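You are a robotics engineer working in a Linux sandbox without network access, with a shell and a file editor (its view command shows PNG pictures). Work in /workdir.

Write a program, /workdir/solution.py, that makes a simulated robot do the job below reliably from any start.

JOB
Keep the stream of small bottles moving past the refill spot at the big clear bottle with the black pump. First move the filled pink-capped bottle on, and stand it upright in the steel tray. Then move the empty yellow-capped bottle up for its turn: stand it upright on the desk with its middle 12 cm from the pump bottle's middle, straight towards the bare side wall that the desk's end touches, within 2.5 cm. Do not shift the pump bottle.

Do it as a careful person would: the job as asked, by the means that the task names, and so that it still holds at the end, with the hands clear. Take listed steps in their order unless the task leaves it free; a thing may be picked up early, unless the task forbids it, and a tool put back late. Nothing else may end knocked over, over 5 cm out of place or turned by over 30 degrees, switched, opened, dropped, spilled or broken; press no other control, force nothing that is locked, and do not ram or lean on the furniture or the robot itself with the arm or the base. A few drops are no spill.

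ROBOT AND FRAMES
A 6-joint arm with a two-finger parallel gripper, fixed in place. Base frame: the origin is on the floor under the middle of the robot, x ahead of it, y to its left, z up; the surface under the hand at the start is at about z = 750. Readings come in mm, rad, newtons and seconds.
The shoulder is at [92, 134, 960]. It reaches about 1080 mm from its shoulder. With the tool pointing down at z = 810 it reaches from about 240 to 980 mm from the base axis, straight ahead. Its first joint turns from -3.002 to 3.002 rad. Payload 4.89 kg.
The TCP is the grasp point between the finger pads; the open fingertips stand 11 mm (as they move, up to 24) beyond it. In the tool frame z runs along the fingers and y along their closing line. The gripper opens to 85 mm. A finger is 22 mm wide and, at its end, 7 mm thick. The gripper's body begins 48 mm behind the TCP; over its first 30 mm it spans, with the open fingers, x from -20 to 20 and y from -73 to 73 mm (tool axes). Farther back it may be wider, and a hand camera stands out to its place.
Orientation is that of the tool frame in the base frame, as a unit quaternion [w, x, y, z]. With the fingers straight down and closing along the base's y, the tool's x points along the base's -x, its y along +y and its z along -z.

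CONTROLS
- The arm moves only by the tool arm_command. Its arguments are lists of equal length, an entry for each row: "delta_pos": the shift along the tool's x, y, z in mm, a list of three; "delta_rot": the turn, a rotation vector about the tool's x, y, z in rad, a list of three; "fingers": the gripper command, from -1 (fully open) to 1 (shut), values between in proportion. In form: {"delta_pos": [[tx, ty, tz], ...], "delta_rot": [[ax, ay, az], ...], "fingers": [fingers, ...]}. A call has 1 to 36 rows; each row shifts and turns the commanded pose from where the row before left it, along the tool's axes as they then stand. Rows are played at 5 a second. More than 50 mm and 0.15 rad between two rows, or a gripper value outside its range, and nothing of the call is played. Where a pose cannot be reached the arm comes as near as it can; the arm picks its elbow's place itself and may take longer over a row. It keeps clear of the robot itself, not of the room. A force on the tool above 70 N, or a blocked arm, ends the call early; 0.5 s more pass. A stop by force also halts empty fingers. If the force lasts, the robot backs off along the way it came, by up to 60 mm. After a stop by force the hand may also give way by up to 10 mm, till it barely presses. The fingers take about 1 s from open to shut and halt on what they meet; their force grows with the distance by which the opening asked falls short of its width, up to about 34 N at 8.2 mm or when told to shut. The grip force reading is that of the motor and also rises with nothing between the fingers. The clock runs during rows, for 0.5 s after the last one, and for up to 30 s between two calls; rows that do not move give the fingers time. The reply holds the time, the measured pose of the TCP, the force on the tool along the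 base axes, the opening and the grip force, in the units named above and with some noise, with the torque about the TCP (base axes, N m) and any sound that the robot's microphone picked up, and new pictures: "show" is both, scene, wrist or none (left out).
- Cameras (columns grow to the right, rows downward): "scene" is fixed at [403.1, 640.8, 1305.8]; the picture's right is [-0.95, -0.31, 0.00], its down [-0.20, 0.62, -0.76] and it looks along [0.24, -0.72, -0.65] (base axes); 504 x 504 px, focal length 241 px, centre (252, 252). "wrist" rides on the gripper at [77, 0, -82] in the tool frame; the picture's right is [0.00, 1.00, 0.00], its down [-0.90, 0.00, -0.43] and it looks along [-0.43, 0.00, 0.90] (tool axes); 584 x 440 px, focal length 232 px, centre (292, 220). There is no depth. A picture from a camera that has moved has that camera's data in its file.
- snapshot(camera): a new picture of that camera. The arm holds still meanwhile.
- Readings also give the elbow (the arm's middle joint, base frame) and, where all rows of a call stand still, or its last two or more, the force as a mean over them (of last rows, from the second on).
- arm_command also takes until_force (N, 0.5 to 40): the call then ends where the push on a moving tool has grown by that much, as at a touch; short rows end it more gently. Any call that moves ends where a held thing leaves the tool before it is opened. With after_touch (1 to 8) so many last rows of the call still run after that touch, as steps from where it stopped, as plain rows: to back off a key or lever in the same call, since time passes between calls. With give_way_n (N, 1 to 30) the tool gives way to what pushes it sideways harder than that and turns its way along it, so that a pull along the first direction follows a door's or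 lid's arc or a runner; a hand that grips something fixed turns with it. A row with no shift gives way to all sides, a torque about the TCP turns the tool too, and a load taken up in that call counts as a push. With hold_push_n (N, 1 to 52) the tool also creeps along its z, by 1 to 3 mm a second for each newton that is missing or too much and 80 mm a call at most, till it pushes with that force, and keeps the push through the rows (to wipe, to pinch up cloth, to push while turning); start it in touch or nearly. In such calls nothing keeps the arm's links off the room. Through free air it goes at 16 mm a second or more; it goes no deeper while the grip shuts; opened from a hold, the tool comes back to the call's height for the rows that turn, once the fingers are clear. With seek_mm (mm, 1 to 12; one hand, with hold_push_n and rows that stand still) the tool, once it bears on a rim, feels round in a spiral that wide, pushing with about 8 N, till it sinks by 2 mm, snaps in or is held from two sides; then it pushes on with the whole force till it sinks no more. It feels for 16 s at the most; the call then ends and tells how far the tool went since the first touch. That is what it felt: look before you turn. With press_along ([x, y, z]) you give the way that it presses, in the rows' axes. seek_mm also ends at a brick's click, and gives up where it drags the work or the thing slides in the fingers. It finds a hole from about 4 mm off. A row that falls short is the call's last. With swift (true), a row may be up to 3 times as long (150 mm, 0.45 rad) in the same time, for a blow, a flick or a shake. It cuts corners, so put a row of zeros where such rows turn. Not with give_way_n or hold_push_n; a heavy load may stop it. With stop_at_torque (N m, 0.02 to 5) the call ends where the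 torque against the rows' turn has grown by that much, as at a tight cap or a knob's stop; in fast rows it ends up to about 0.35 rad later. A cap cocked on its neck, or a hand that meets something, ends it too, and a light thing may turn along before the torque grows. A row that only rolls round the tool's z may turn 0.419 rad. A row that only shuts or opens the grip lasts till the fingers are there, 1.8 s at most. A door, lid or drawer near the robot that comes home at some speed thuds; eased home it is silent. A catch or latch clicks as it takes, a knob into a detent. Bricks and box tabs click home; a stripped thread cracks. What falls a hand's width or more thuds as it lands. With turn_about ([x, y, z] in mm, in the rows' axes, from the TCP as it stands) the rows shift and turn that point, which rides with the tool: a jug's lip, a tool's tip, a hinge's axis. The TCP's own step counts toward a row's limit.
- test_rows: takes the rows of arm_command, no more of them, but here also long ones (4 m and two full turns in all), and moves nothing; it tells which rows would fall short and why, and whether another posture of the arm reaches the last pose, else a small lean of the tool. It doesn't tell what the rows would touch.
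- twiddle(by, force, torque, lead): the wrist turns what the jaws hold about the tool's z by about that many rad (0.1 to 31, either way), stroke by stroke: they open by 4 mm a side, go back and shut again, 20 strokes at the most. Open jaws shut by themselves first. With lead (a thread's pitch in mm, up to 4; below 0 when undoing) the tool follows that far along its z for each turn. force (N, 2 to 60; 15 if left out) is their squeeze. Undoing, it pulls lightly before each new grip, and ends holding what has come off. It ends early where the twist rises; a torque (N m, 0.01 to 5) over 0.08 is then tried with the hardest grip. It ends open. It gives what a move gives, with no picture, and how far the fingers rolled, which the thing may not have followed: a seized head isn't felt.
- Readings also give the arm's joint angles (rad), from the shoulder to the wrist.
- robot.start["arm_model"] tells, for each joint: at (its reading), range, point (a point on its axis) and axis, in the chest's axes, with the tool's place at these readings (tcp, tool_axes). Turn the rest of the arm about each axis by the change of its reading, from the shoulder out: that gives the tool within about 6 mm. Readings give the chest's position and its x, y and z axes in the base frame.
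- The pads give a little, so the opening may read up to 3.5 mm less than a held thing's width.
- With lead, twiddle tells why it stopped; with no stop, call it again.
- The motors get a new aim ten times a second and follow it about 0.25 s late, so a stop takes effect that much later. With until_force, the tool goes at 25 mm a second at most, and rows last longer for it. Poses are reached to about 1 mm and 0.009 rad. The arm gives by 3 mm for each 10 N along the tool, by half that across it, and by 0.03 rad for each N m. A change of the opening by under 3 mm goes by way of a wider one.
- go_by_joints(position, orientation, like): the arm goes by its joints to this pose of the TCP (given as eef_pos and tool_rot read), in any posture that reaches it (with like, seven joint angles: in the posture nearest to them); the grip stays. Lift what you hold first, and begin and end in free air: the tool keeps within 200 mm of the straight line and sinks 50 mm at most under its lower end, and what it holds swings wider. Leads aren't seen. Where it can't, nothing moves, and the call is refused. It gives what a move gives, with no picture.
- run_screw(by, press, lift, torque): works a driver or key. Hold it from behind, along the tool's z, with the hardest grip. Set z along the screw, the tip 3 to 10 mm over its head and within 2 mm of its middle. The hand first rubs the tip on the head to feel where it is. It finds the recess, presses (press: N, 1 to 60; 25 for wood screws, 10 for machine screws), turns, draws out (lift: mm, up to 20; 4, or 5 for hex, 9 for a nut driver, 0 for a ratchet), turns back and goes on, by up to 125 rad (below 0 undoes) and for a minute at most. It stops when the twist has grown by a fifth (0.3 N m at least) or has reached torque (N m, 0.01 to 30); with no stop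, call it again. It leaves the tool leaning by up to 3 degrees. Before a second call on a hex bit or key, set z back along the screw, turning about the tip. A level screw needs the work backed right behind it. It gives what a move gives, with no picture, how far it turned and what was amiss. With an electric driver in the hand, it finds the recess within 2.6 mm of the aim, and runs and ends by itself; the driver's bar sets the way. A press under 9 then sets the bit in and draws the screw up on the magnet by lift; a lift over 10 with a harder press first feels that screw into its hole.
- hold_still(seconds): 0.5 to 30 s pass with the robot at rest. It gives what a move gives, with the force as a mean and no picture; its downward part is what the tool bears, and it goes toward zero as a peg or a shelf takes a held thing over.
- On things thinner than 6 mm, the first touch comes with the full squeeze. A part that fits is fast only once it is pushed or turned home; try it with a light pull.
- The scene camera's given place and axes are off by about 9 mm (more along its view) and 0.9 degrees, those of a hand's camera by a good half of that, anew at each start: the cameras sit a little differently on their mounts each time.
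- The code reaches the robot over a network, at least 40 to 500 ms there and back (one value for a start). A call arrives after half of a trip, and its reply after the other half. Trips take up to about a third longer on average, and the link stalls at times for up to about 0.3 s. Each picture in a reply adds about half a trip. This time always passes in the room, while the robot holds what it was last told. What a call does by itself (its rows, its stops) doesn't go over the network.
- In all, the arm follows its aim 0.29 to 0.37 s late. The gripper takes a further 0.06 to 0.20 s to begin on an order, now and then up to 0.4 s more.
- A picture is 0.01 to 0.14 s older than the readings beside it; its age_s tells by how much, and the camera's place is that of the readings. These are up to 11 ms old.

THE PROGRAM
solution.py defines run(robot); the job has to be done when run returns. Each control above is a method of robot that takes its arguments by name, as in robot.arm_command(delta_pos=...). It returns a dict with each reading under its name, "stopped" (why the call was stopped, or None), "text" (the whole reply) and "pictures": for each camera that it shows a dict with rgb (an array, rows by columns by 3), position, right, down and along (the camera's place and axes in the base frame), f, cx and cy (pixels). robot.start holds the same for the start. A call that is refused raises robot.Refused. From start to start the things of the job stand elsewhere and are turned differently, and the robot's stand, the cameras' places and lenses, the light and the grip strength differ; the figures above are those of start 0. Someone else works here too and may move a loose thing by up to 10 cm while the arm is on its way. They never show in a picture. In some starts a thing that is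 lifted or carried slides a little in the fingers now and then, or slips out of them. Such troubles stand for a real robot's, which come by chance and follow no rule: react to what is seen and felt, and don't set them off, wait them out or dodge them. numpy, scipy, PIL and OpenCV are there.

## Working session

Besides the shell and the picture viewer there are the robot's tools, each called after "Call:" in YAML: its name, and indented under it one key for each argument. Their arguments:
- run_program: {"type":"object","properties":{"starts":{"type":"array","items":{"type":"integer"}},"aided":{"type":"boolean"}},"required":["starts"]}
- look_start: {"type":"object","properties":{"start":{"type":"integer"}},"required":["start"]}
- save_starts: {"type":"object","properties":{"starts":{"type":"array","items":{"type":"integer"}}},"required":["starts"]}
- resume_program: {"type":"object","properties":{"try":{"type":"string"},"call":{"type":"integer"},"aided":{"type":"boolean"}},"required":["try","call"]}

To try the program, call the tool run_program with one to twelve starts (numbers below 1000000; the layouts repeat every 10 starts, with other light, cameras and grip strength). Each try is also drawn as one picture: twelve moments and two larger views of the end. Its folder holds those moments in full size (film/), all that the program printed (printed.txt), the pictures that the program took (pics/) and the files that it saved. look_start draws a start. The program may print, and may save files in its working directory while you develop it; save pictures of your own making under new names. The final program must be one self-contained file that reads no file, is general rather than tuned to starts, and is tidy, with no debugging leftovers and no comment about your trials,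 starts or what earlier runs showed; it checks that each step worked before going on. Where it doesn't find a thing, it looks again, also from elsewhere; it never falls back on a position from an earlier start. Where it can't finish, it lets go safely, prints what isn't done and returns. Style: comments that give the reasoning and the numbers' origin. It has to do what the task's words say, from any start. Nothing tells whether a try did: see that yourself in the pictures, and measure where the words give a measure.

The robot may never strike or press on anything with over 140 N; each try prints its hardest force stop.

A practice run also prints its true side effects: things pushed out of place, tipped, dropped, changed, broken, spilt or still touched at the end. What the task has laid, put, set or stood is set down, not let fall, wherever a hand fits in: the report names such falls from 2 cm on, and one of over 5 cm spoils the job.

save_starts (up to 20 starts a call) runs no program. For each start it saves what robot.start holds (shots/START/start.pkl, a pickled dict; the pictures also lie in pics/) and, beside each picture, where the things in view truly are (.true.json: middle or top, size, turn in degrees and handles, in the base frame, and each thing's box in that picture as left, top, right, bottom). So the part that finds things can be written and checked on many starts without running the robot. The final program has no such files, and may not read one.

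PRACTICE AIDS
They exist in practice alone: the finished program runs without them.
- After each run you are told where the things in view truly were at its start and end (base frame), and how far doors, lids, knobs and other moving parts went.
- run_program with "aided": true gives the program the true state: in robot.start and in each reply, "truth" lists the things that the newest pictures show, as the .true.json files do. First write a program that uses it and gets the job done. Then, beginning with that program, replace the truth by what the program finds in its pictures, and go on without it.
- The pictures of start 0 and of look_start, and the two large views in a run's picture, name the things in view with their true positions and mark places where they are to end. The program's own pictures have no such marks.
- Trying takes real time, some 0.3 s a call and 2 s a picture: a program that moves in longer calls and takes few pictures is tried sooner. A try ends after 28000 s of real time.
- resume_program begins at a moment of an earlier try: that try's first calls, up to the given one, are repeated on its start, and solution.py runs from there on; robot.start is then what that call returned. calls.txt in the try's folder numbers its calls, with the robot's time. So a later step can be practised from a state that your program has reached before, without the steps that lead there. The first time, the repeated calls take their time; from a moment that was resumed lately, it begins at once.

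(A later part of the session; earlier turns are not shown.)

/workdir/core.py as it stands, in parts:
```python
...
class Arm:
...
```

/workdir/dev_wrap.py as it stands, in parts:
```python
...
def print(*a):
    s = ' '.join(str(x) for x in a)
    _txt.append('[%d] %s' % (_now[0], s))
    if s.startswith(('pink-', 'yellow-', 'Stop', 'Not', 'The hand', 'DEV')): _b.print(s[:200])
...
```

Call:
run_program:
  starts: [72,91,92,95]
  aided: true

```text
start 72: the program ran to its end; ended at 100 s after 58 calls; force stops 0; side effects: none; picture: runs/018_start72/film.png
truly, at the start (base frame, mm): pink-capped travel bottle middle [750.0, 188.0, 790.0], turned -90.0 degrees; steel tray top [850.0, 418.0, 753.0], turned -2.0 degrees; tall yellow-capped travel bottle middle [688.0, -88.0, 797.0], turned 161.0 degrees; desk top top [910.0, 30.0, 750.0], turned -90.0 degrees; lens solution bottle middle [908.0, 22.0, 856.0], turned -83.0 degrees; pink flip lid middle [750.0, 188.0, 837.0], turned to -0.0 degrees (shut 0.0, open 150.0); bottle cap middle [750.0, 188.0, 824.0], turned -90.0 degrees; yellow flip lid middle [688.0, -88.0, 850.0], turned to -0.0 degrees (shut 0.0, open 150.0); bottle cap middle [688.0, -88.0, 837.0], turned 161.0 degrees; pump head middle [908.0, 24.0, 998.0], slid to -0.0 (shut 0.0, open 13.0); screw pump middle [908.0, 22.0, 865.0], turned -83.0 degrees; steel tray middle [850.0, 418.0, 759.0], turned 0.0 degrees
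truly, at the end (base frame, mm): pink-capped travel bottle middle [850.0, 413.0, 794.0], turned -158.0 degrees; steel tray top [850.0, 418.0, 753.0], turned -2.0 degrees; tall yellow-capped travel bottle middle [688.0, -88.0, 797.0], turned 161.0 degrees; desk top top [910.0, 30.0, 750.0], turned -90.0 degrees; lens solution bottle middle [908.0, 22.0, 856.0], turned -83.0 degrees; pink flip lid middle [849.0, 413.0, 841.0], turned to -0.0 degrees (shut 0.0, open 150.0); bottle cap middle [850.0, 413.0, 828.0], turned -158.0 degrees; steel tray middle [850.0, 418.0, 759.0], turned 0.0 degrees; funnel middle [900.0, 579.0, 781.0], turned -50.0 degrees; pump head middle [908.0, 24.0, 998.0], slid to -0.0 (shut 0.0, open 13.0); screw pump middle [908.0, 22.0, 865.0], turned -83.0 degrees; top desk drawer middle [843.0, 652.0, 614.0], slid to 0.0 (shut 0.0, open 390.0)
truly, parts that move: pink flip lid turns from 0 (shut) to 150 (open) degrees: -0 at the start, -0 to -0 on the way, -0 at the end; yellow flip lid turns from 0 (shut) to 150 (open) degrees: -0 at the start, -0 to -0 on the way, -0 at the end; pump head slides from 0 (shut) to 13 (open) mm: -0 at the start, -0 to -0 on the way, -0 at the end; top desk drawer slides from 0 (shut) to 390 (open) mm: 0 at the start, 0 to 0 on the way, 0 at the end; middle desk drawer slides from 0 (shut) to 390 (open) mm: 0 at the start, 0 to 0 on the way, 0 at the end
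DEV lost pink [747.  333.2 826.9  -1.1  59.7]
pink-capped bottle: it slipped out of the fingers

start 91: the program ran to its end; ended at 340 s after 153 calls; force stops 0; side effects: travel pink tipped; tray was pushed out of place; picture: runs/018_start91/film.png
truly, at the start (base frame, mm): pink-capped travel bottle middle [728.0, 70.0, 790.0], turned -90.0 degrees; steel tray top [828.0, 300.0, 753.0], turned -2.0 degrees; tall yellow-capped travel bottle middle [697.0, -203.0, 797.0], turned 21.0 degrees; desk top top [960.0, -20.0, 750.0], turned -90.0 degrees; lens solution bottle middle [886.0, -96.0, 856.0], turned -83.0 degrees
truly, at the end (base frame, mm): pink-capped travel bottle middle [695.0, 287.0, 768.0], turned -64.0 degrees; steel tray top [776.0, 196.0, 753.0], turned -66.0 degrees; tall yellow-capped travel bottle middle [697.0, -203.0, 797.0], turned 21.0 degrees; desk top top [960.0, -20.0, 750.0], turned -90.0 degrees; lens solution bottle middle [886.0, -96.0, 856.0], turned -83.0 degrees
truly, parts that move: yellow flip lid turns from 0 (shut) to 150 (open) degrees: -0 at the start, -0 to -0 on the way, -0 at the end; pink flip lid turns from 0 (shut) to 150 (open) degrees: -0 at the start, -0 to -0 on the way, -0 at the end; pump head slides from 0 (shut) to 13 (open) mm: -0 at the start, -0 to -0 on the way, -0 at the end; top desk drawer slides from 0 (shut) to 390 (open) mm: 0 at the start, 0 to 0 on the way, 0 at the end
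DEV lost pink [721.4 222.1 827.3   8.   39.9]
pink-capped bottle: it slipped out of the fingers
pink-capped bottle: the fingers did not close on its body
pink-capped bottle: the fingers did not close on its body
pink-capped bottle: the fingers did not close on its body
pink-capped bottle: the fingers did not close on its body
pink-capped bottle: the fingers did not close on its body
pink-capped bottle: the fingers did not close on its body
pink-capped bottle: the fingers did not close on its body
Stopped: the pink-capped bottle is not seen in place after 8 tries.
Not done: placing the pink-capped bottle, placing the yellow-capped bottle

start 92: the program ran to its end; ended at 99 s after 58 calls; force stops 0; side effects: none; picture: runs/018_start92/film.png
truly, at the start (base frame, mm): pink-capped travel bottle middle [750.0, 188.0, 790.0], turned -90.0 degrees; steel tray top [850.0, 418.0, 753.0], turned -2.0 degrees; tall yellow-capped travel bottle middle [688.0, -88.0, 797.0], turned 161.0 degrees; desk top top [910.0, 30.0, 750.0], turned -90.0 degrees; lens solution bottle middle [908.0, 22.0, 856.0], turned -83.0 degrees; yellow flip lid middle [688.0, -88.0, 850.0], turned to -0.0 degrees (shut 0.0, open 150.0); bottle cap middle [688.0, -88.0, 837.0], turned 161.0 degrees; screw pump middle [908.0, 22.0, 865.0], turned -83.0 degrees; pump head middle [908.0, 24.0, 998.0], slid to -0.0 (shut 0.0, open 13.0); pink flip lid middle [750.0, 188.0, 837.0], turned to -0.0 degrees (shut 0.0, open 150.0); bottle cap middle [750.0, 188.0, 824.0], turned -90.0 degrees
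truly, at the end (base frame, mm): pink-capped travel bottle middle [851.0, 416.0, 794.0], turned -99.0 degrees; steel tray top [850.0, 418.0, 753.0], turned -2.0 degrees; tall yellow-capped travel bottle middle [688.0, -88.0, 797.0], turned 161.0 degrees; desk top top [910.0, 30.0, 750.0], turned -90.0 degrees; lens solution bottle middle [908.0, 22.0, 856.0], turned -83.0 degrees; pink flip lid middle [851.0, 416.0, 841.0], turned to -0.0 degrees (shut 0.0, open 150.0); bottle cap middle [851.0, 416.0, 828.0], turned -99.0 degrees; steel tray middle [850.0, 418.0, 759.0], turned 0.0 degrees; funnel middle [900.0, 579.0, 781.0], turned -50.0 degrees; pump head middle [908.0, 24.0, 998.0], slid to -0.0 (shut 0.0, open 13.0); screw pump middle [908.0, 22.0, 865.0], turned -83.0 degrees; top desk drawer middle [843.0, 652.0, 614.0], slid to 0.0 (shut 0.0, open 390.0)
truly, parts that move: yellow flip lid turns from 0 (shut) to 150 (open) degrees: -0 at the start, -0 to -0 on the way, -0 at the end; pump head slides from 0 (shut) to 13 (open) mm: -0 at the start, -0 to -0 on the way, -0 at the end; pink flip lid turns from 0 (shut) to 150 (open) degrees: -0 at the start, -0 to -0 on the way, -0 at the end; top desk drawer slides from 0 (shut) to 390 (open) mm: 0 at the start, 0 to 0 on the way, 0 at the end; middle desk drawer slides from 0 (shut) to 390 (open) mm: 0 at the start, 0 to 0 on the way, 0 at the end
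DEV lost pink [752.4 306.  827.1  19.5   5.2]
pink-capped bottle: it slipped out of the fingers

start 95: the program ran to its end; ended at 122 s after 62 calls; force stops 0; side effects: none; picture: runs/018_start95/film.png
truly, at the start (base frame, mm): pink-capped travel bottle middle [814.0, 120.0, 790.0], turned -90.0 degrees; steel tray top [914.0, 350.0, 753.0], turned -2.0 degrees; tall yellow-capped travel bottle middle [743.0, -220.0, 797.0], turned 61.0 degrees; desk top top [910.0, 30.0, 750.0], turned -90.0 degrees; lens solution bottle middle [972.0, -46.0, 856.0], turned -83.0 degrees; screw pump middle [972.0, -46.0, 865.0], turned -83.0 degrees
truly, at the end (base frame, mm): pink-capped travel bottle middle [913.0, 346.0, 794.0], turned -172.0 degrees; steel tray top [914.0, 350.0, 753.0], turned -2.0 degrees; tall yellow-capped travel bottle middle [743.0, -220.0, 797.0], turned 61.0 degrees; desk top top [910.0, 30.0, 750.0], turned -90.0 degrees; lens solution bottle middle [972.0, -46.0, 856.0], turned -83.0 degrees; pink flip lid middle [913.0, 347.0, 841.0], turned to -0.0 degrees (shut 0.0, open 150.0); bottle cap middle [913.0, 346.0, 828.0], turned -172.0 degrees; steel tray middle [914.0, 350.0, 759.0], turned 0.0 degrees; funnel middle [900.0, 579.0, 781.0], turned -50.0 degrees; pump head middle [972.0, -44.0, 998.0], slid to -0.0 (shut 0.0, open 13.0)
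truly, parts that move: yellow flip lid turns from 0 (shut) to 150 (open) degrees: -0 at the start, -0 to -0 on the way, -0 at the end; pink flip lid turns from 0 (shut) to 150 (open) degrees: -0 at the start, -0 to -0 on the way, -0 at the end; pump head slides from 0 (shut) to 13 (open) mm: -0 at the start, -0 to -0 on the way, -0 at the end; top desk drawer slides from 0 (shut) to 390 (open) mm: 0 at the start, 0 to 0 on the way, 0 at the end
DEV lost pink [813.  253.5 828.   51.8  40.1]
pink-capped bottle: it slipped out of the fingers
```

```bash
cd /workdir && cat > dev_truth.py <<'EOF'
import pickle,sys,numpy as np
from core import *
np.set_printoptions(precision=0,suppress=True,linewidth=200)
L=pickle.load(open(sys.argv[1]+'/calls.pkl','rb')); lo,hi=int(sys.argv[2]),int(sys.argv[3]); names=sys.argv[4:]
class R: start=None
arm=Arm(R,None)
for i,e in enumerate(L,1):
    r=e['rep']
    if 'eef_pos' in r: arm.reply=r
    if not lo<=i<=hi: continue
    if e['call']=='snapshot':
        T=[t for t in r.get('truth') or [] if any(t['name'].startswith(n) for n in names)]
        print(i,'   snap',*[ '%s %s yaw %s tilt %s;'%(t['name'][:6],np.array(t.get('centre',t.get('top'))),t.get('yaw',t.get('turn')),t.get('tilt')) for t in T])
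    else: print(i,len(e['kw']['fingers']),arm.pose,'w',r['width'],'F',r['contact_force'],(r['stopped'] or '')[:60])
EOF
python - <<'EOF'
import pickle
L=pickle.load(open('/workdir/runs/017_start90/calls.pkl','rb'))
print([e['rep']['truth'][0] for e in L if e['call']=='snapshot'][0])
EOF
grep -E 'pick_up|capped|DEV|find_body|fix_cap|find_pump' runs/017_start90/dev.txt | tail -22 | cut -c1-110; python dev_truth.py runs/017_start90 145 190 lens tall
```

```text
{'name': 'pink-capped travel bottle', 'centre': [700.0, -111.0, 790.0], 'size': [28.0, 28.0, 80.0], 'yaw': -90.0, 'tilt': 0, 'foot_top_z': [750.0, 830.0]}
[116] find_pump (array([ 858., -276.,  750.]), 2.44)
[120] fix_cap ('yellow', 2, array([ 599.7, -495.7,  838.4]))
[125] pick_up (array([ 599.7, -495.7,  810. ,  -64.6,   40. ]), 73, 33.6)
[131] DEV lost yellow [ 858.8 -394.9  827.1   -5.3   -5.2]
[135] yellow-capped bottle: it slipped out of the fingers
[140] find_pump (array([ 848., -278.,  750.]), 2.9)
[144] fix_cap ('yellow', 2, array([ 921.8, -403.8,  764.3]))
[144] find_body -4.0
[149] pick_up (array([ 892.4, -408.7,  778. ,   -4. ,   20. ]), 51.0, 34.7)
[154] yellow-capped bottle: had to be laid anew before it can be stood up
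[159] find_pump (array([ 848., -278.,  750.]), 2.65)
[163] fix_cap ('yellow', 2, array([ 616.4, -405.2,  760.2]))
[163] find_body -174.0
[168] pick_up (array([ 645.2, -402.2,  778. , -174. ,  -42. ]), 51.0, 34.0)
[180] find_pump (array([ 848., -278.,  750.]), 2.63)
[184] fix_cap ('yellow', 2, array([ 835.3, -402.2,  838.7]))
[189] pick_up (array([ 835.3, -402.2,  810. ,   14.3,   40. ]), 73, 33.4)
[201] find_pump (array([ 846., -276.,  750.]), 2.39)
[205] fix_cap ('yellow', 2, array([ 840.8, -399.5,  839.1]))
[211] fix_cap ('pink', 3, array([804.6, 107.7, 827.4]))
[211] fix_cap ('yellow', 3, array([ 839.1, -399.9,  839.2]))
[211] find_pump (array([ 850., -280.,  750.]), 1.15)
145 11 [ 869. -408.  881.   -4.   20.] w 85.3 F [0.3, 0.2, -0.2] 
146    snap tall y [ 875. -400.  768.] yaw -95.0 tilt 90; lens s [ 849. -278.  856.] yaw -98.0 tilt 0;
147 1 [ 869. -408.  882.   -4.   20.] w 51.1 F [-0.1, 0.3, 0.1] 
148 8 [ 892. -409.  779.   -4.   20.] w 51.1 F [-0.4, -0.2, -0.2] 
149 1 [ 892. -409.  779.   -4.   20.] w 34.7 F [0.2, 1.2, 0.3] 
150 36 [ 643. -401.  809. -150.   20.] w 34.4 F [-0.3, -0.3, -0.5] 
151 4 [ 642. -402.  808. -172.   20.] w 34.4 F [0.1, -0.3, 0.0] 
152 12 [ 643. -402.  779. -172.   20.] w 34.4 F [0.5, 1.0, -0.3] stopped in row 10: the force on the tool changed by as much 
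153 1 [ 643. -402.  779. -172.   20.] w 57.2 F [-0.7, 0.4, 0.7] 
154 6 [ 674. -398.  865. -172.   20.] w 57.2 F [0.7, 0.7, -0.4] 
155 1 [ 674. -398.  865. -172.   20.] w 85.3 F [1.1, -0.8, 0.1] 
156 25 [ 682. -284. 1093.    2.   50.] w 85.3 F [-1.3, -0.3, -0.8] 
157    snap tall y [ 660. -400.  767.] yaw 95.0 tilt 90; lens s [ 849. -278.  856.] yaw -98.0 tilt 0;
158 8 [ 738. -154. 1094.  -48.   50.] w 85.3 F [0.0, -0.5, 0.7] 
159    snap tall y [ 660. -400.  767.] yaw 95.0 tilt 90; lens s [ 849. -278.  856.] yaw -98.0 tilt 0;
160 9 [ 641. -393.  976.  -72.    7.] w 85.3 F [0.1, 0.7, 0.9] 
161    snap tall y [ 660. -400.  767.] yaw 95.0 tilt 90; lens s [ 849. -278.  856.] yaw -98.0 tilt 0;
162 12 [ 630. -402.  974.    8.    7.] w 85.3 F [0.3, 0.5, 0.0] 
163    snap tall y [ 660. -400.  767.] yaw 95.0 tilt 90; lens s [ 849. -278.  856.] yaw -98.0 tilt 0;
164 27 [ 598. -410.  870. -174.  -42.] w 85.3 F [-0.3, 1.0, -0.8] 
165    snap tall y [ 660. -400.  767.] yaw 95.0 tilt 90; lens s [ 849. -278.  856.] yaw -98.0 tilt 0;
166 1 [ 598. -410.  870. -174.  -42.] w 51.7 F [0.3, 0.3, -0.4] 
167 8 [ 646. -400.  777. -174.  -42.] w 51.7 F [0.0, 0.2, 0.5] 
168 1 [ 646. -400.  777. -174.  -42.] w 34.0 F [0.6, -0.2, 0.8] 
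169 26 [ 645. -402.  836.  -32.   48.] w 33.5 F [0.1, 0.8, -0.6] 
170 5 [ 719. -401.  838.   -9.   48.] w 33.5 F [-0.1, 0.7, -0.8] 
171    snap tall y [ 729. -403.  824.] yaw -24.0 tilt 5; lens s [ 849. -278.  856.] yaw -98.0 tilt 0;
172 8 [ 839. -400.  833.   15.   48.] w 33.5 F [0.6, -0.3, -0.8] 
173 10 [ 840. -402.  812.   15.   48.] w 33.5 F [-0.1, -0.1, 0.5] stopped in row 8: the force on the tool changed by as much a
174 1 [ 840. -402.  812.   15.   48.] w 57.4 F [-0.7, -0.4, -0.3] 
175 6 [ 773. -419.  872.   15.   48.] w 57.4 F [0.1, -0.2, 0.1] 
176 1 [ 773. -419.  872.   15.   48.] w 85.2 F [-0.6, 0.8, -0.5] 
177 8 [ 686. -285. 1096.    2.   50.] w 85.2 F [0.6, 0.1, -0.9] 
178    snap tall y [ 836. -402.  797.] yaw 0.0 tilt 0; lens s [ 849. -278.  856.] yaw -98.0 tilt 0;
179 8 [ 736. -152. 1092.  -48.   50.] w 85.2 F [0.5, -0.1, 0.5] 
180    snap tall y [ 836. -402.  797.] yaw 0.0 tilt 0; lens s [ 849. -278.  856.] yaw -98.0 tilt 0;
181 7 [ 797. -342. 1067.  -56.   12.] w 85.2 F [0.3, 0.1, -0.1] 
182    snap tall y [ 836. -402.  797.] yaw 0.0 tilt 0; lens s [ 849. -278.  856.] yaw -98.0 tilt 0;
183 13 [ 828. -402.  978.   24.    7.] w 85.2 F [0.1, 0.4, 0.5] 
184    snap tall y [ 836. -402.  797.] yaw 0.0 tilt 0; lens s [ 849. -278.  856.] yaw -98.0 tilt 0;
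185 6 [ 793. -414.  902.   15.   40.] w 85.2 F [0.0, -0.2, 0.4] 
186    snap tall y [ 836. -402.  797.] yaw 0.0 tilt 0; lens s [ 849. -278.  856.] yaw -98.0 tilt 0;
187 1 [ 793. -414.  902.   14.   40.] w 73.2 F [-0.4, 0.3, 0.1] 
188 7 [ 836. -400.  809.   14.   40.] w 73.2 F [-0.3, 0.1, -0.5] 
189 1 [ 835. -400.  810.   15.   40.] w 33.4 F [0.2, -0.3, 0.3] 
190 3 [ 836. -402.  836.   14.   40.] w 33.4 F [0.2, -0.8, -0.4] 
```

```bash
cd /workdir && grep -E 'pick_up|capped|DEV|find_body|fix_cap|find_tray' runs/018_start91/dev.txt | sed -n 6,36p | cut -c1-110; python dev_truth.py runs/018_start91 33 92 steel pink-
```

```text
[20] pick_up (array([727.6,  70.5, 797. ,   5.5,  40. ]), 66, 28.3)
[24] DEV lost pink [721.4 222.1 827.3   8.   39.9]
[28] pink-capped bottle: it slipped out of the fingers
[33] find_tray (array([826., 300., 768.]), 0, 0.58)
[37] fix_cap ('pink', 2, array([717.6, 314.1, 772.9]))
[37] find_body 90.0
[44] pink-capped bottle: the fingers did not close on its body
[49] find_tray (array([828., 282., 768.]), -9, 0.6)
[53] fix_cap ('pink', 2, array([715.8, 316. , 772. ]))
[53] find_body 76.0
[59] pink-capped bottle: the fingers did not close on its body
[64] find_tray (array([822., 256., 768.]), -24, 0.63)
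[68] fix_cap ('pink', 1, array([710.8, 294.4, 826. ]))
[72] fix_cap ('pink', 2, array([724.3, 319. , 768.8]))
[72] find_body 64.0
[79] pink-capped bottle: the fingers did not close on its body
[84] find_tray (array([816., 254., 768.]), -27, 0.63)
[88] fix_cap ('pink', 2, array([716.3, 313.1, 770.9]))
[88] find_body 64.0
[95] pink-capped bottle: the fingers did not close on its body
[100] find_tray (array([810., 256., 768.]), -27, 0.62)
[104] fix_cap ('pink', 2, array([708.7, 311.2, 769.2]))
[104] find_body 60.0
[111] pink-capped bottle: the fingers did not close on its body
[116] find_tray (array([804., 230., 768.]), -39, 0.63)
[120] fix_cap ('pink', 2, array([717.4, 310.7, 768.4]))
[120] find_body 48.0
[127] pink-capped bottle: the fingers did not close on its body
[132] find_tray (array([790., 212., 768.]), -51, 0.61)
[136] fix_cap ('pink', 2, array([724.3, 308.3, 767.6]))
[136] find_body 36.0
33    snap pink-c [721. 277. 768.] yaw 180.0 tilt 90; steel  [828. 300. 753.] yaw -2.0 tilt None; steel  [828. 300. 759.] yaw 0.0 tilt 0;
34 5 [672. 221. 962. -22.   7.] w 84.9 F [-0.5, -0.1, -0.9] 
35    snap pink-c [721. 277. 768.] yaw 180.0 tilt 90; steel  [828. 300. 753.] yaw -2.0 tilt None; steel  [828. 300. 759.] yaw 0.0 tilt 0;
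36 12 [678. 209. 963.  58.   7.] w 84.9 F [0.0, 0.6, 0.1] 
37    snap pink-c [721. 277. 768.] yaw 180.0 tilt 90; steel  [828. 300. 753.] yaw -2.0 tilt None; steel  [828. 300. 759.] yaw 0.0 tilt 0;
38 9 [718. 332. 872.  80. -42.] w 84.9 F [0.1, 1.4, 0.0] 
39    snap pink-c [721. 277. 768.] yaw 180.0 tilt 90; steel  [828. 300. 753.] yaw -2.0 tilt None; steel  [828. 300. 759.] yaw 0.0 tilt 0;
40 1 [718. 332. 872.  80. -42.] w 55.1 F [-0.2, -0.4, -0.3] 
41 7 [709. 287. 782.  80. -42.] w 55.1 F [-0.6, -0.2, -0.3] 
42 1 [710. 287. 784.  80. -42.] w 31.0 F [-0.9, -0.3, 3.9] 
43 1 [710. 287. 784.  80. -42.] w 50.1 F [0.0, -0.6, 0.9] 
44 6 [721. 346. 848.  80. -42.] w 50.1 F [0.2, 0.6, 0.0] 
45 1 [721. 346. 848.  80. -42.] w 84.9 F [0.6, -0.5, 0.8] 
46 15 [ 693.  301. 1040.   -0.   17.] w 84.9 F [0.1, 0.3, -0.2] 
47    snap pink-c [711. 279. 768.] yaw 170.0 tilt 90; steel  [830. 282. 753.] yaw -12.0 tilt None; steel  [830. 282. 759.] yaw -10.0 tilt 0;
48 7 [ 726.  215. 1040.   40.   17.] w 84.9 F [0.7, 0.2, 0.6] 
49    snap pink-c [711. 279. 768.] yaw 170.0 tilt 90; steel  [830. 282. 753.] yaw -12.0 tilt None; steel  [830. 282. 759.] yaw -10.0 tilt 0;
50 5 [712. 304. 909.  64.   7.] w 84.9 F [0.5, 0.8, 0.1] 
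51    snap pink-c [711. 279. 768.] yaw 170.0 tilt 90; steel  [830. 282. 753.] yaw -12.0 tilt None; steel  [830. 282. 759.] yaw -10.0 tilt 0;
52 12 [707. 317. 910. -16.   7.] w 84.9 F [0.4, 0.1, 0.7] 
53    snap pink-c [711. 279. 768.] yaw 170.0 tilt 90; steel  [830. 282. 753.] yaw -12.0 tilt None; steel  [830. 282. 759.] yaw -10.0 tilt 0;
54 13 [708. 288. 891.  66.   0.] w 84.9 F [-0.3, 0.3, -0.6] 
55 1 [708. 288. 891.  66.   0.] w 55.3 F [-0.3, -0.7, 0.0] 
56 8 [709. 287. 780.  66.   0.] w 55.3 F [-0.4, -0.2, 0.2] 
57 1 [709. 288. 782.  66.   0.] w 31.0 F [-0.4, 0.0, 4.1] 
58 1 [709. 288. 780.  66.   0.] w 49.9 F [-1.0, -0.4, 0.3] 
59 6 [709. 288. 871.  66.   0.] w 49.9 F [1.3, 0.3, 0.2] 
60 1 [710. 288. 871.  66.  -0.] w 84.8 F [-0.2, -0.1, -0.3] 
61 11 [ 696.  284. 1040.   -1.   17.] w 84.8 F [-0.1, -0.2, 0.5] 
62    snap pink-c [710. 283. 768.] yaw 155.0 tilt 90; steel  [826. 255. 753.] yaw -26.0 tilt None; steel  [826. 255. 759.] yaw -24.0 tilt 0;
63 7 [ 725.  200. 1038.   39.   17.] w 84.8 F [-0.1, -0.1, -0.3] 
64    snap pink-c [710. 283. 768.] yaw 155.0 tilt 90; steel  [826. 255. 753.] yaw -26.0 tilt None; steel  [826. 255. 759.] yaw -24.0 tilt 0;
65 6 [711. 306. 908.  64.   7.] w 84.8 F [0.1, -0.5, -0.4] 
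66    snap pink-c [710. 283. 768.] yaw 155.0 tilt 90; steel  [826. 255. 753.] yaw -26.0 tilt None; steel  [826. 255. 759.] yaw -24.0 tilt 0;
67 12 [705. 319. 909. -16.   7.] w 84.8 F [0.4, -0.1, 0.5] 
68    snap pink-c [710. 283. 768.] yaw 155.0 tilt 90; steel  [826. 255. 753.] yaw -26.0 tilt None; steel  [826. 255. 759.] yaw -24.0 tilt 0;
69 6 [ 636.  318. 1055.  -18.   12.] w 84.8 F [-1.2, -0.4, -0.1] 
70    snap pink-c [710. 283. 768.] yaw 155.0 tilt 90; steel  [826. 255. 753.] yaw -26.0 tilt None; steel  [826. 255. 759.] yaw -24.0 tilt 0;
71 12 [ 676.  226. 1058.   63.   12.] w 84.8 F [0.1, -0.1, 1.3] 
72    snap pink-c [710. 283. 768.] yaw 155.0 tilt 90; steel  [826. 255. 753.] yaw -26.0 tilt None; steel  [826. 255. 759.] yaw -24.0 tilt 0;
73 9 [725. 338. 873.  64. -42.] w 84.8 F [0.1, -0.2, -0.9] 
74    snap pink-c [710. 283. 768.] yaw 155.0 tilt 90; steel  [826. 255. 753.] yaw -26.0 tilt None; steel  [826. 255. 759.] yaw -24.0 tilt 0;
75 1 [725. 338. 873.  64. -42.] w 44.3 F [-0.4, -0.4, -0.7] 
76 8 [705. 295. 781.  64. -42.] w 44.3 F [0.2, -0.1, -0.1] 
77 1 [705. 295. 781.  64. -42.] w 31.1 F [0.3, 0.2, -1.0] 
78 1 [705. 295. 781.  64. -42.] w 50.3 F [-0.3, 0.2, 0.2] 
79 6 [733. 351. 847.  64. -42.] w 50.3 F [-0.8, 0.0, 0.0] 
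80 1 [732. 350. 847.  64. -42.] w 85.4 F [-0.2, 0.5, 0.3] 
81 13 [ 689.  262. 1041.   -3.   17.] w 85.4 F [-0.3, 0.2, -0.1] 
82    snap pink-c [702. 279. 768.] yaw -25.0 tilt 90; steel  [819. 255. 753.] yaw -27.0 tilt None; steel  [819. 255. 759.] yaw -25.0 tilt 0;
83 7 [ 718.  176. 1040.   37.   17.] w 85.4 F [-0.3, 0.6, 0.8] 
84    snap pink-c [702. 279. 768.] yaw -25.0 tilt 90; steel  [819. 255. 753.] yaw -27.0 tilt None; steel  [819. 255. 759.] yaw -25.0 tilt 0;
85 6 [719. 309. 904.  64.   7.] w 85.4 F [0.6, 0.3, -0.7] 
86    snap pink-c [702. 279. 768.] yaw -25.0 tilt 90; steel  [819. 255. 753.] yaw -27.0 tilt None; steel  [819. 255. 759.] yaw -25.0 tilt 0;
87 12 [714. 322. 905. -16.   7.] w 85.4 F [0.6, -0.6, -0.2] 
88    snap pink-c [702. 279. 768.] yaw -25.0 tilt 90; steel  [819. 255. 753.] yaw -27.0 tilt None; steel  [819. 255. 759.] yaw -25.0 tilt 0;
89 14 [718. 332. 874.  64. -42.] w 85.4 F [-0.2, -0.9, 0.4] 
90    snap pink-c [702. 279. 768.] yaw -25.0 tilt 90; steel  [819. 255. 753.] yaw -27.0 tilt None; steel  [819. 255. 759.] yaw -25.0 tilt 0;
91 1 [718. 332. 874.  64. -42.] w 44.2 F [0.1, -0.4, -0.2] 
92 8 [697. 290. 781.  64. -42.] w 44.8 F [0.9, -0.2, -0.1] 
```

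```bash
cd /workdir && python dev_truth.py runs/017_start90 127 140 lens tall; python - <<'EOF'
import pickle
L=pickle.load(open('/workdir/runs/017_start90/calls.pkl','rb'))
for i in range(128,139):
    r=L[i-1]['rep']; print(i,r.get('sound'),r.get('moment'),[l for l in r['text'].split('\n') if 'sound' in l or 'heard' in l])
EOF
grep -E 'pick_up|capped|DEV|find_body|fix_cap|stayed' runs/017_start87/dev.txt | sed -n '/DEV lost yellow/,$p' | cut -c1-100 | head -40; python dev_truth.py runs/017_start87 140 185 tall | grep -v '^[0-9]* 1 ' | head -44
```

```text
127 10 [ 739. -398.  836.   -9.   40.] w 33.6 F [0.3, 0.7, 0.2] 
128    snap tall y [ 740. -398.  822.] yaw -24.0 tilt 0; lens s [ 858. -277.  856.] yaw -83.0 tilt 0;
129 7 [ 857. -397.  835.   15.   40.] w 33.6 F [0.5, 0.2, -0.5] 
130 8 [ 859. -395.  827.   -5.   -5.] w 33.6 F [0.2, 0.1, -0.4] 
131 1 [ 859. -395.  827.   -5.   -5.] w 69.9 F [-0.9, 0.3, 0.2] 
132 3 [ 861. -394.  868.   -5.   -5.] w 69.9 F [1.1, -0.4, 0.2] 
133 1 [ 860. -394.  868.   -5.   -5.] w 0.0 F [-0.6, 1.0, 0.2] 
134 2 [ 860. -394.  868.   -5.   -5.] w 0.0 F [-0.5, -0.8, 0.1] 
135 6 [ 859. -394.  876.   -5.   -4.] w 0.0 F [0.3, 0.0, 0.5] 
136 1 [ 859. -394.  876.   -5.   -4.] w 85.3 F [0.5, -0.8, 0.3] 
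137 19 [ 693. -283. 1093.    2.   50.] w 85.3 F [-0.3, -0.4, 0.3] 
138    snap tall y [ 875. -400.  768.] yaw -95.0 tilt 90; lens s [ 849. -278.  856.] yaw -98.0 tilt 0;
139 8 [ 747. -152. 1094.  -48.   50.] w 85.3 F [0.2, 0.4, 0.1] 
140    snap tall y [ 875. -400.  768.] yaw -95.0 tilt 90; lens s [ 849. -278.  856.] yaw -98.0 tilt 0;
128 None None []
129 None [-0.01, 0.01, 0.02] []
130 None [0.0, 0.04, -0.04] []
131 None [-0.01, 0.02, -0.02] []
132 None [-0.02, 0.0, -0.02] []
133 None [-0.01, 0.03, 0.02] []
134 None [-0.03, 0.03, 0.0] []
135 None [-0.05, -0.01, 0.02] []
136 None [-0.02, -0.02, -0.02] []
137 None [0.0, 0.01, -0.01] []
138 None None []
[114] DEV lost yellow [ 937.3 -388.1  828.7   10.3   10.9]
[118] yellow-capped bottle: it slipped out of the fingers
[127] fix_cap ('yellow', 1, array([ 951.1, -398. ,  839. ]))
[131] fix_cap ('yellow', 2, array([1003.9, -392.9,  776.4]))
[131] find_body 12.0
[133] cap_stayed False
[133] yellow-capped bottle: it is not where it was
[142] fix_cap ('yellow', 2, array([1009. , -393.4,  771.8]))
[142] find_body 12.0
[144] cap_stayed False
[144] yellow-capped bottle: it is not where it was
[153] fix_cap ('yellow', 2, array([ 953.3, -402. ,  837.8]))
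[155] cap_stayed False
[155] yellow-capped bottle: it is not where it was
[164] fix_cap ('yellow', 2, array([1007.4, -394.2,  772.2]))
[164] find_body 12.0
[166] cap_stayed False
[166] yellow-capped bottle: it is not where it was
[175] fix_cap ('yellow', 1, array([ 953.8, -402.2,  839. ]))
[179] fix_cap ('yellow', 1, array([ 975.6, -354.9,  839. ]))
[185] fix_cap ('pink', 3, array([903.5, 130.7, 830.3]))
[185] fix_cap ('yellow', 2, array([1007.3, -388.2,  770.7]))
[189] fix_cap ('yellow', 2, array([1009.1, -393.4,  770.5]))
[189] find_body 14.0
[193] pick_up (array([ 981. , -400.4,  778. ,    4. ,   40. ]), 62.0, 35.5)
[197] yellow-capped bottle: had to be laid anew before it can be stood up
[206] fix_cap ('yellow', 2, array([ 747.7, -257.2,  769.2]))
[206] find_body 40.0
[208] cap_stayed True
[211] pick_up (array([ 725.5, -275.8,  778. ,   40. ,  -42. ]), 51.0, 33.9)
[227] fix_cap ('yellow', 2, array([ 957.6, -387.9,  838.7]))
[233] fix_cap ('pink', 3, array([903.9, 129.1, 827.9]))
[233] fix_cap ('yellow', 3, array([ 958.6, -383.9,  838.6]))
[233] all_stayed True
140    snap tall y [ 963. -406.  768.] yaw 101.0 tilt 90;
141 14 [ 860. -392. 1022.   -2.   22.] w 85.3 F [-0.3, -0.4, -0.6] 
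142    snap tall y [ 963. -406.  768.] yaw 101.0 tilt 90;
143 6 [ 937. -396.  870.    2.   40.] w 85.3 F [0.0, 0.1, -0.2] 
144    snap tall y [ 963. -406.  768.] yaw 101.0 tilt 90;
146 10 [ 789. -282. 1095.    4.   50.] w 85.3 F [-0.5, -1.1, 0.0] 
147    snap tall y [ 963. -406.  768.] yaw 101.0 tilt 90;
148 8 [ 845. -148. 1094.  -46.   50.] w 85.3 F [-0.7, 0.1, -0.2] 
149    snap tall y [ 963. -406.  768.] yaw 101.0 tilt 90;
150 5 [ 931. -172.  992.  -71.   37.] w 85.3 F [0.0, 0.7, -0.1] 
151    snap tall y [ 963. -406.  768.] yaw 101.0 tilt 90;
152 13 [ 870. -417. 1018.    9.   22.] w 85.3 F [-0.6, 0.2, 0.2] 
153    snap tall y [ 963. -406.  768.] yaw 101.0 tilt 90;
154 5 [ 910. -403.  906.    2.   40.] w 85.3 F [-0.1, 0.4, -0.1] 
155    snap tall y [ 963. -406.  768.] yaw 101.0 tilt 90;
157 8 [ 792. -282. 1091.    4.   50.] w 85.3 F [-0.8, -0.5, 0.5] 
158    snap tall y [ 963. -406.  768.] yaw 101.0 tilt 90;
159 8 [ 847. -152. 1095.  -45.   50.] w 85.3 F [-0.6, -0.2, -0.7] 
160    snap tall y [ 963. -406.  768.] yaw 101.0 tilt 90;
161 6 [ 887. -272. 1079.  -63.   22.] w 85.3 F [0.0, 0.4, 0.5] 
162    snap tall y [ 963. -406.  768.] yaw 101.0 tilt 90;
163 12 [ 903. -415.  996.    7.   18.] w 85.3 F [0.0, 0.3, -0.3] 
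164    snap tall y [ 963. -406.  768.] yaw 101.0 tilt 90;
165 12 [ 931. -400.  867.    2.   40.] w 85.3 F [-1.0, -0.3, -0.1] 
166    snap tall y [ 963. -406.  768.] yaw 101.0 tilt 90;
168 10 [ 792. -275. 1097.    5.   50.] w 85.3 F [0.0, -0.7, 0.3] 
169    snap tall y [ 963. -406.  768.] yaw 101.0 tilt 90;
170 8 [ 842. -154. 1095.  -46.   50.] w 85.3 F [-0.2, -0.3, -0.4] 
171    snap tall y [ 963. -406.  768.] yaw 101.0 tilt 90;
172 5 [ 935. -174.  991.  -71.   37.] w 85.3 F [0.4, 0.6, -0.5] 
173    snap tall y [ 963. -406.  768.] yaw 101.0 tilt 90;
174 13 [ 868. -414. 1016.    9.   22.] w 85.3 F [0.4, 0.3, -0.6] 
175    snap tall y [ 963. -406.  768.] yaw 101.0 tilt 90;
176 5 [ 720. -428. 1063.    7.   37.] w 85.3 F [0.1, 1.1, 0.2] 
177    snap tall y [ 963. -406.  768.] yaw 101.0 tilt 90;
178 11 [ 889. -279. 1079.  -63.   22.] w 85.3 F [0.1, 0.1, -0.5] 
179    snap tall y [ 963. -406.  768.] yaw 101.0 tilt 90;
180 12 [ 647. -192. 1177.   15.   44.] w 85.3 F [0.4, -0.1, 0.2] 
181    snap tall y [ 963. -406.  768.] yaw 101.0 tilt 90;
182 7 [ 632.   32. 1169.  -15.   46.] w 85.3 F [0.3, 0.4, 0.2] 
183    snap tall y [ 963. -406.  768.] yaw 101.0 tilt 90;
184 9 [ 651.  321. 1173.   -5.   44.] w 85.3 F [1.0, 0.4, -0.6] 
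185    snap tall y [ 963. -406.  768.] yaw 101.0 tilt 90;
```

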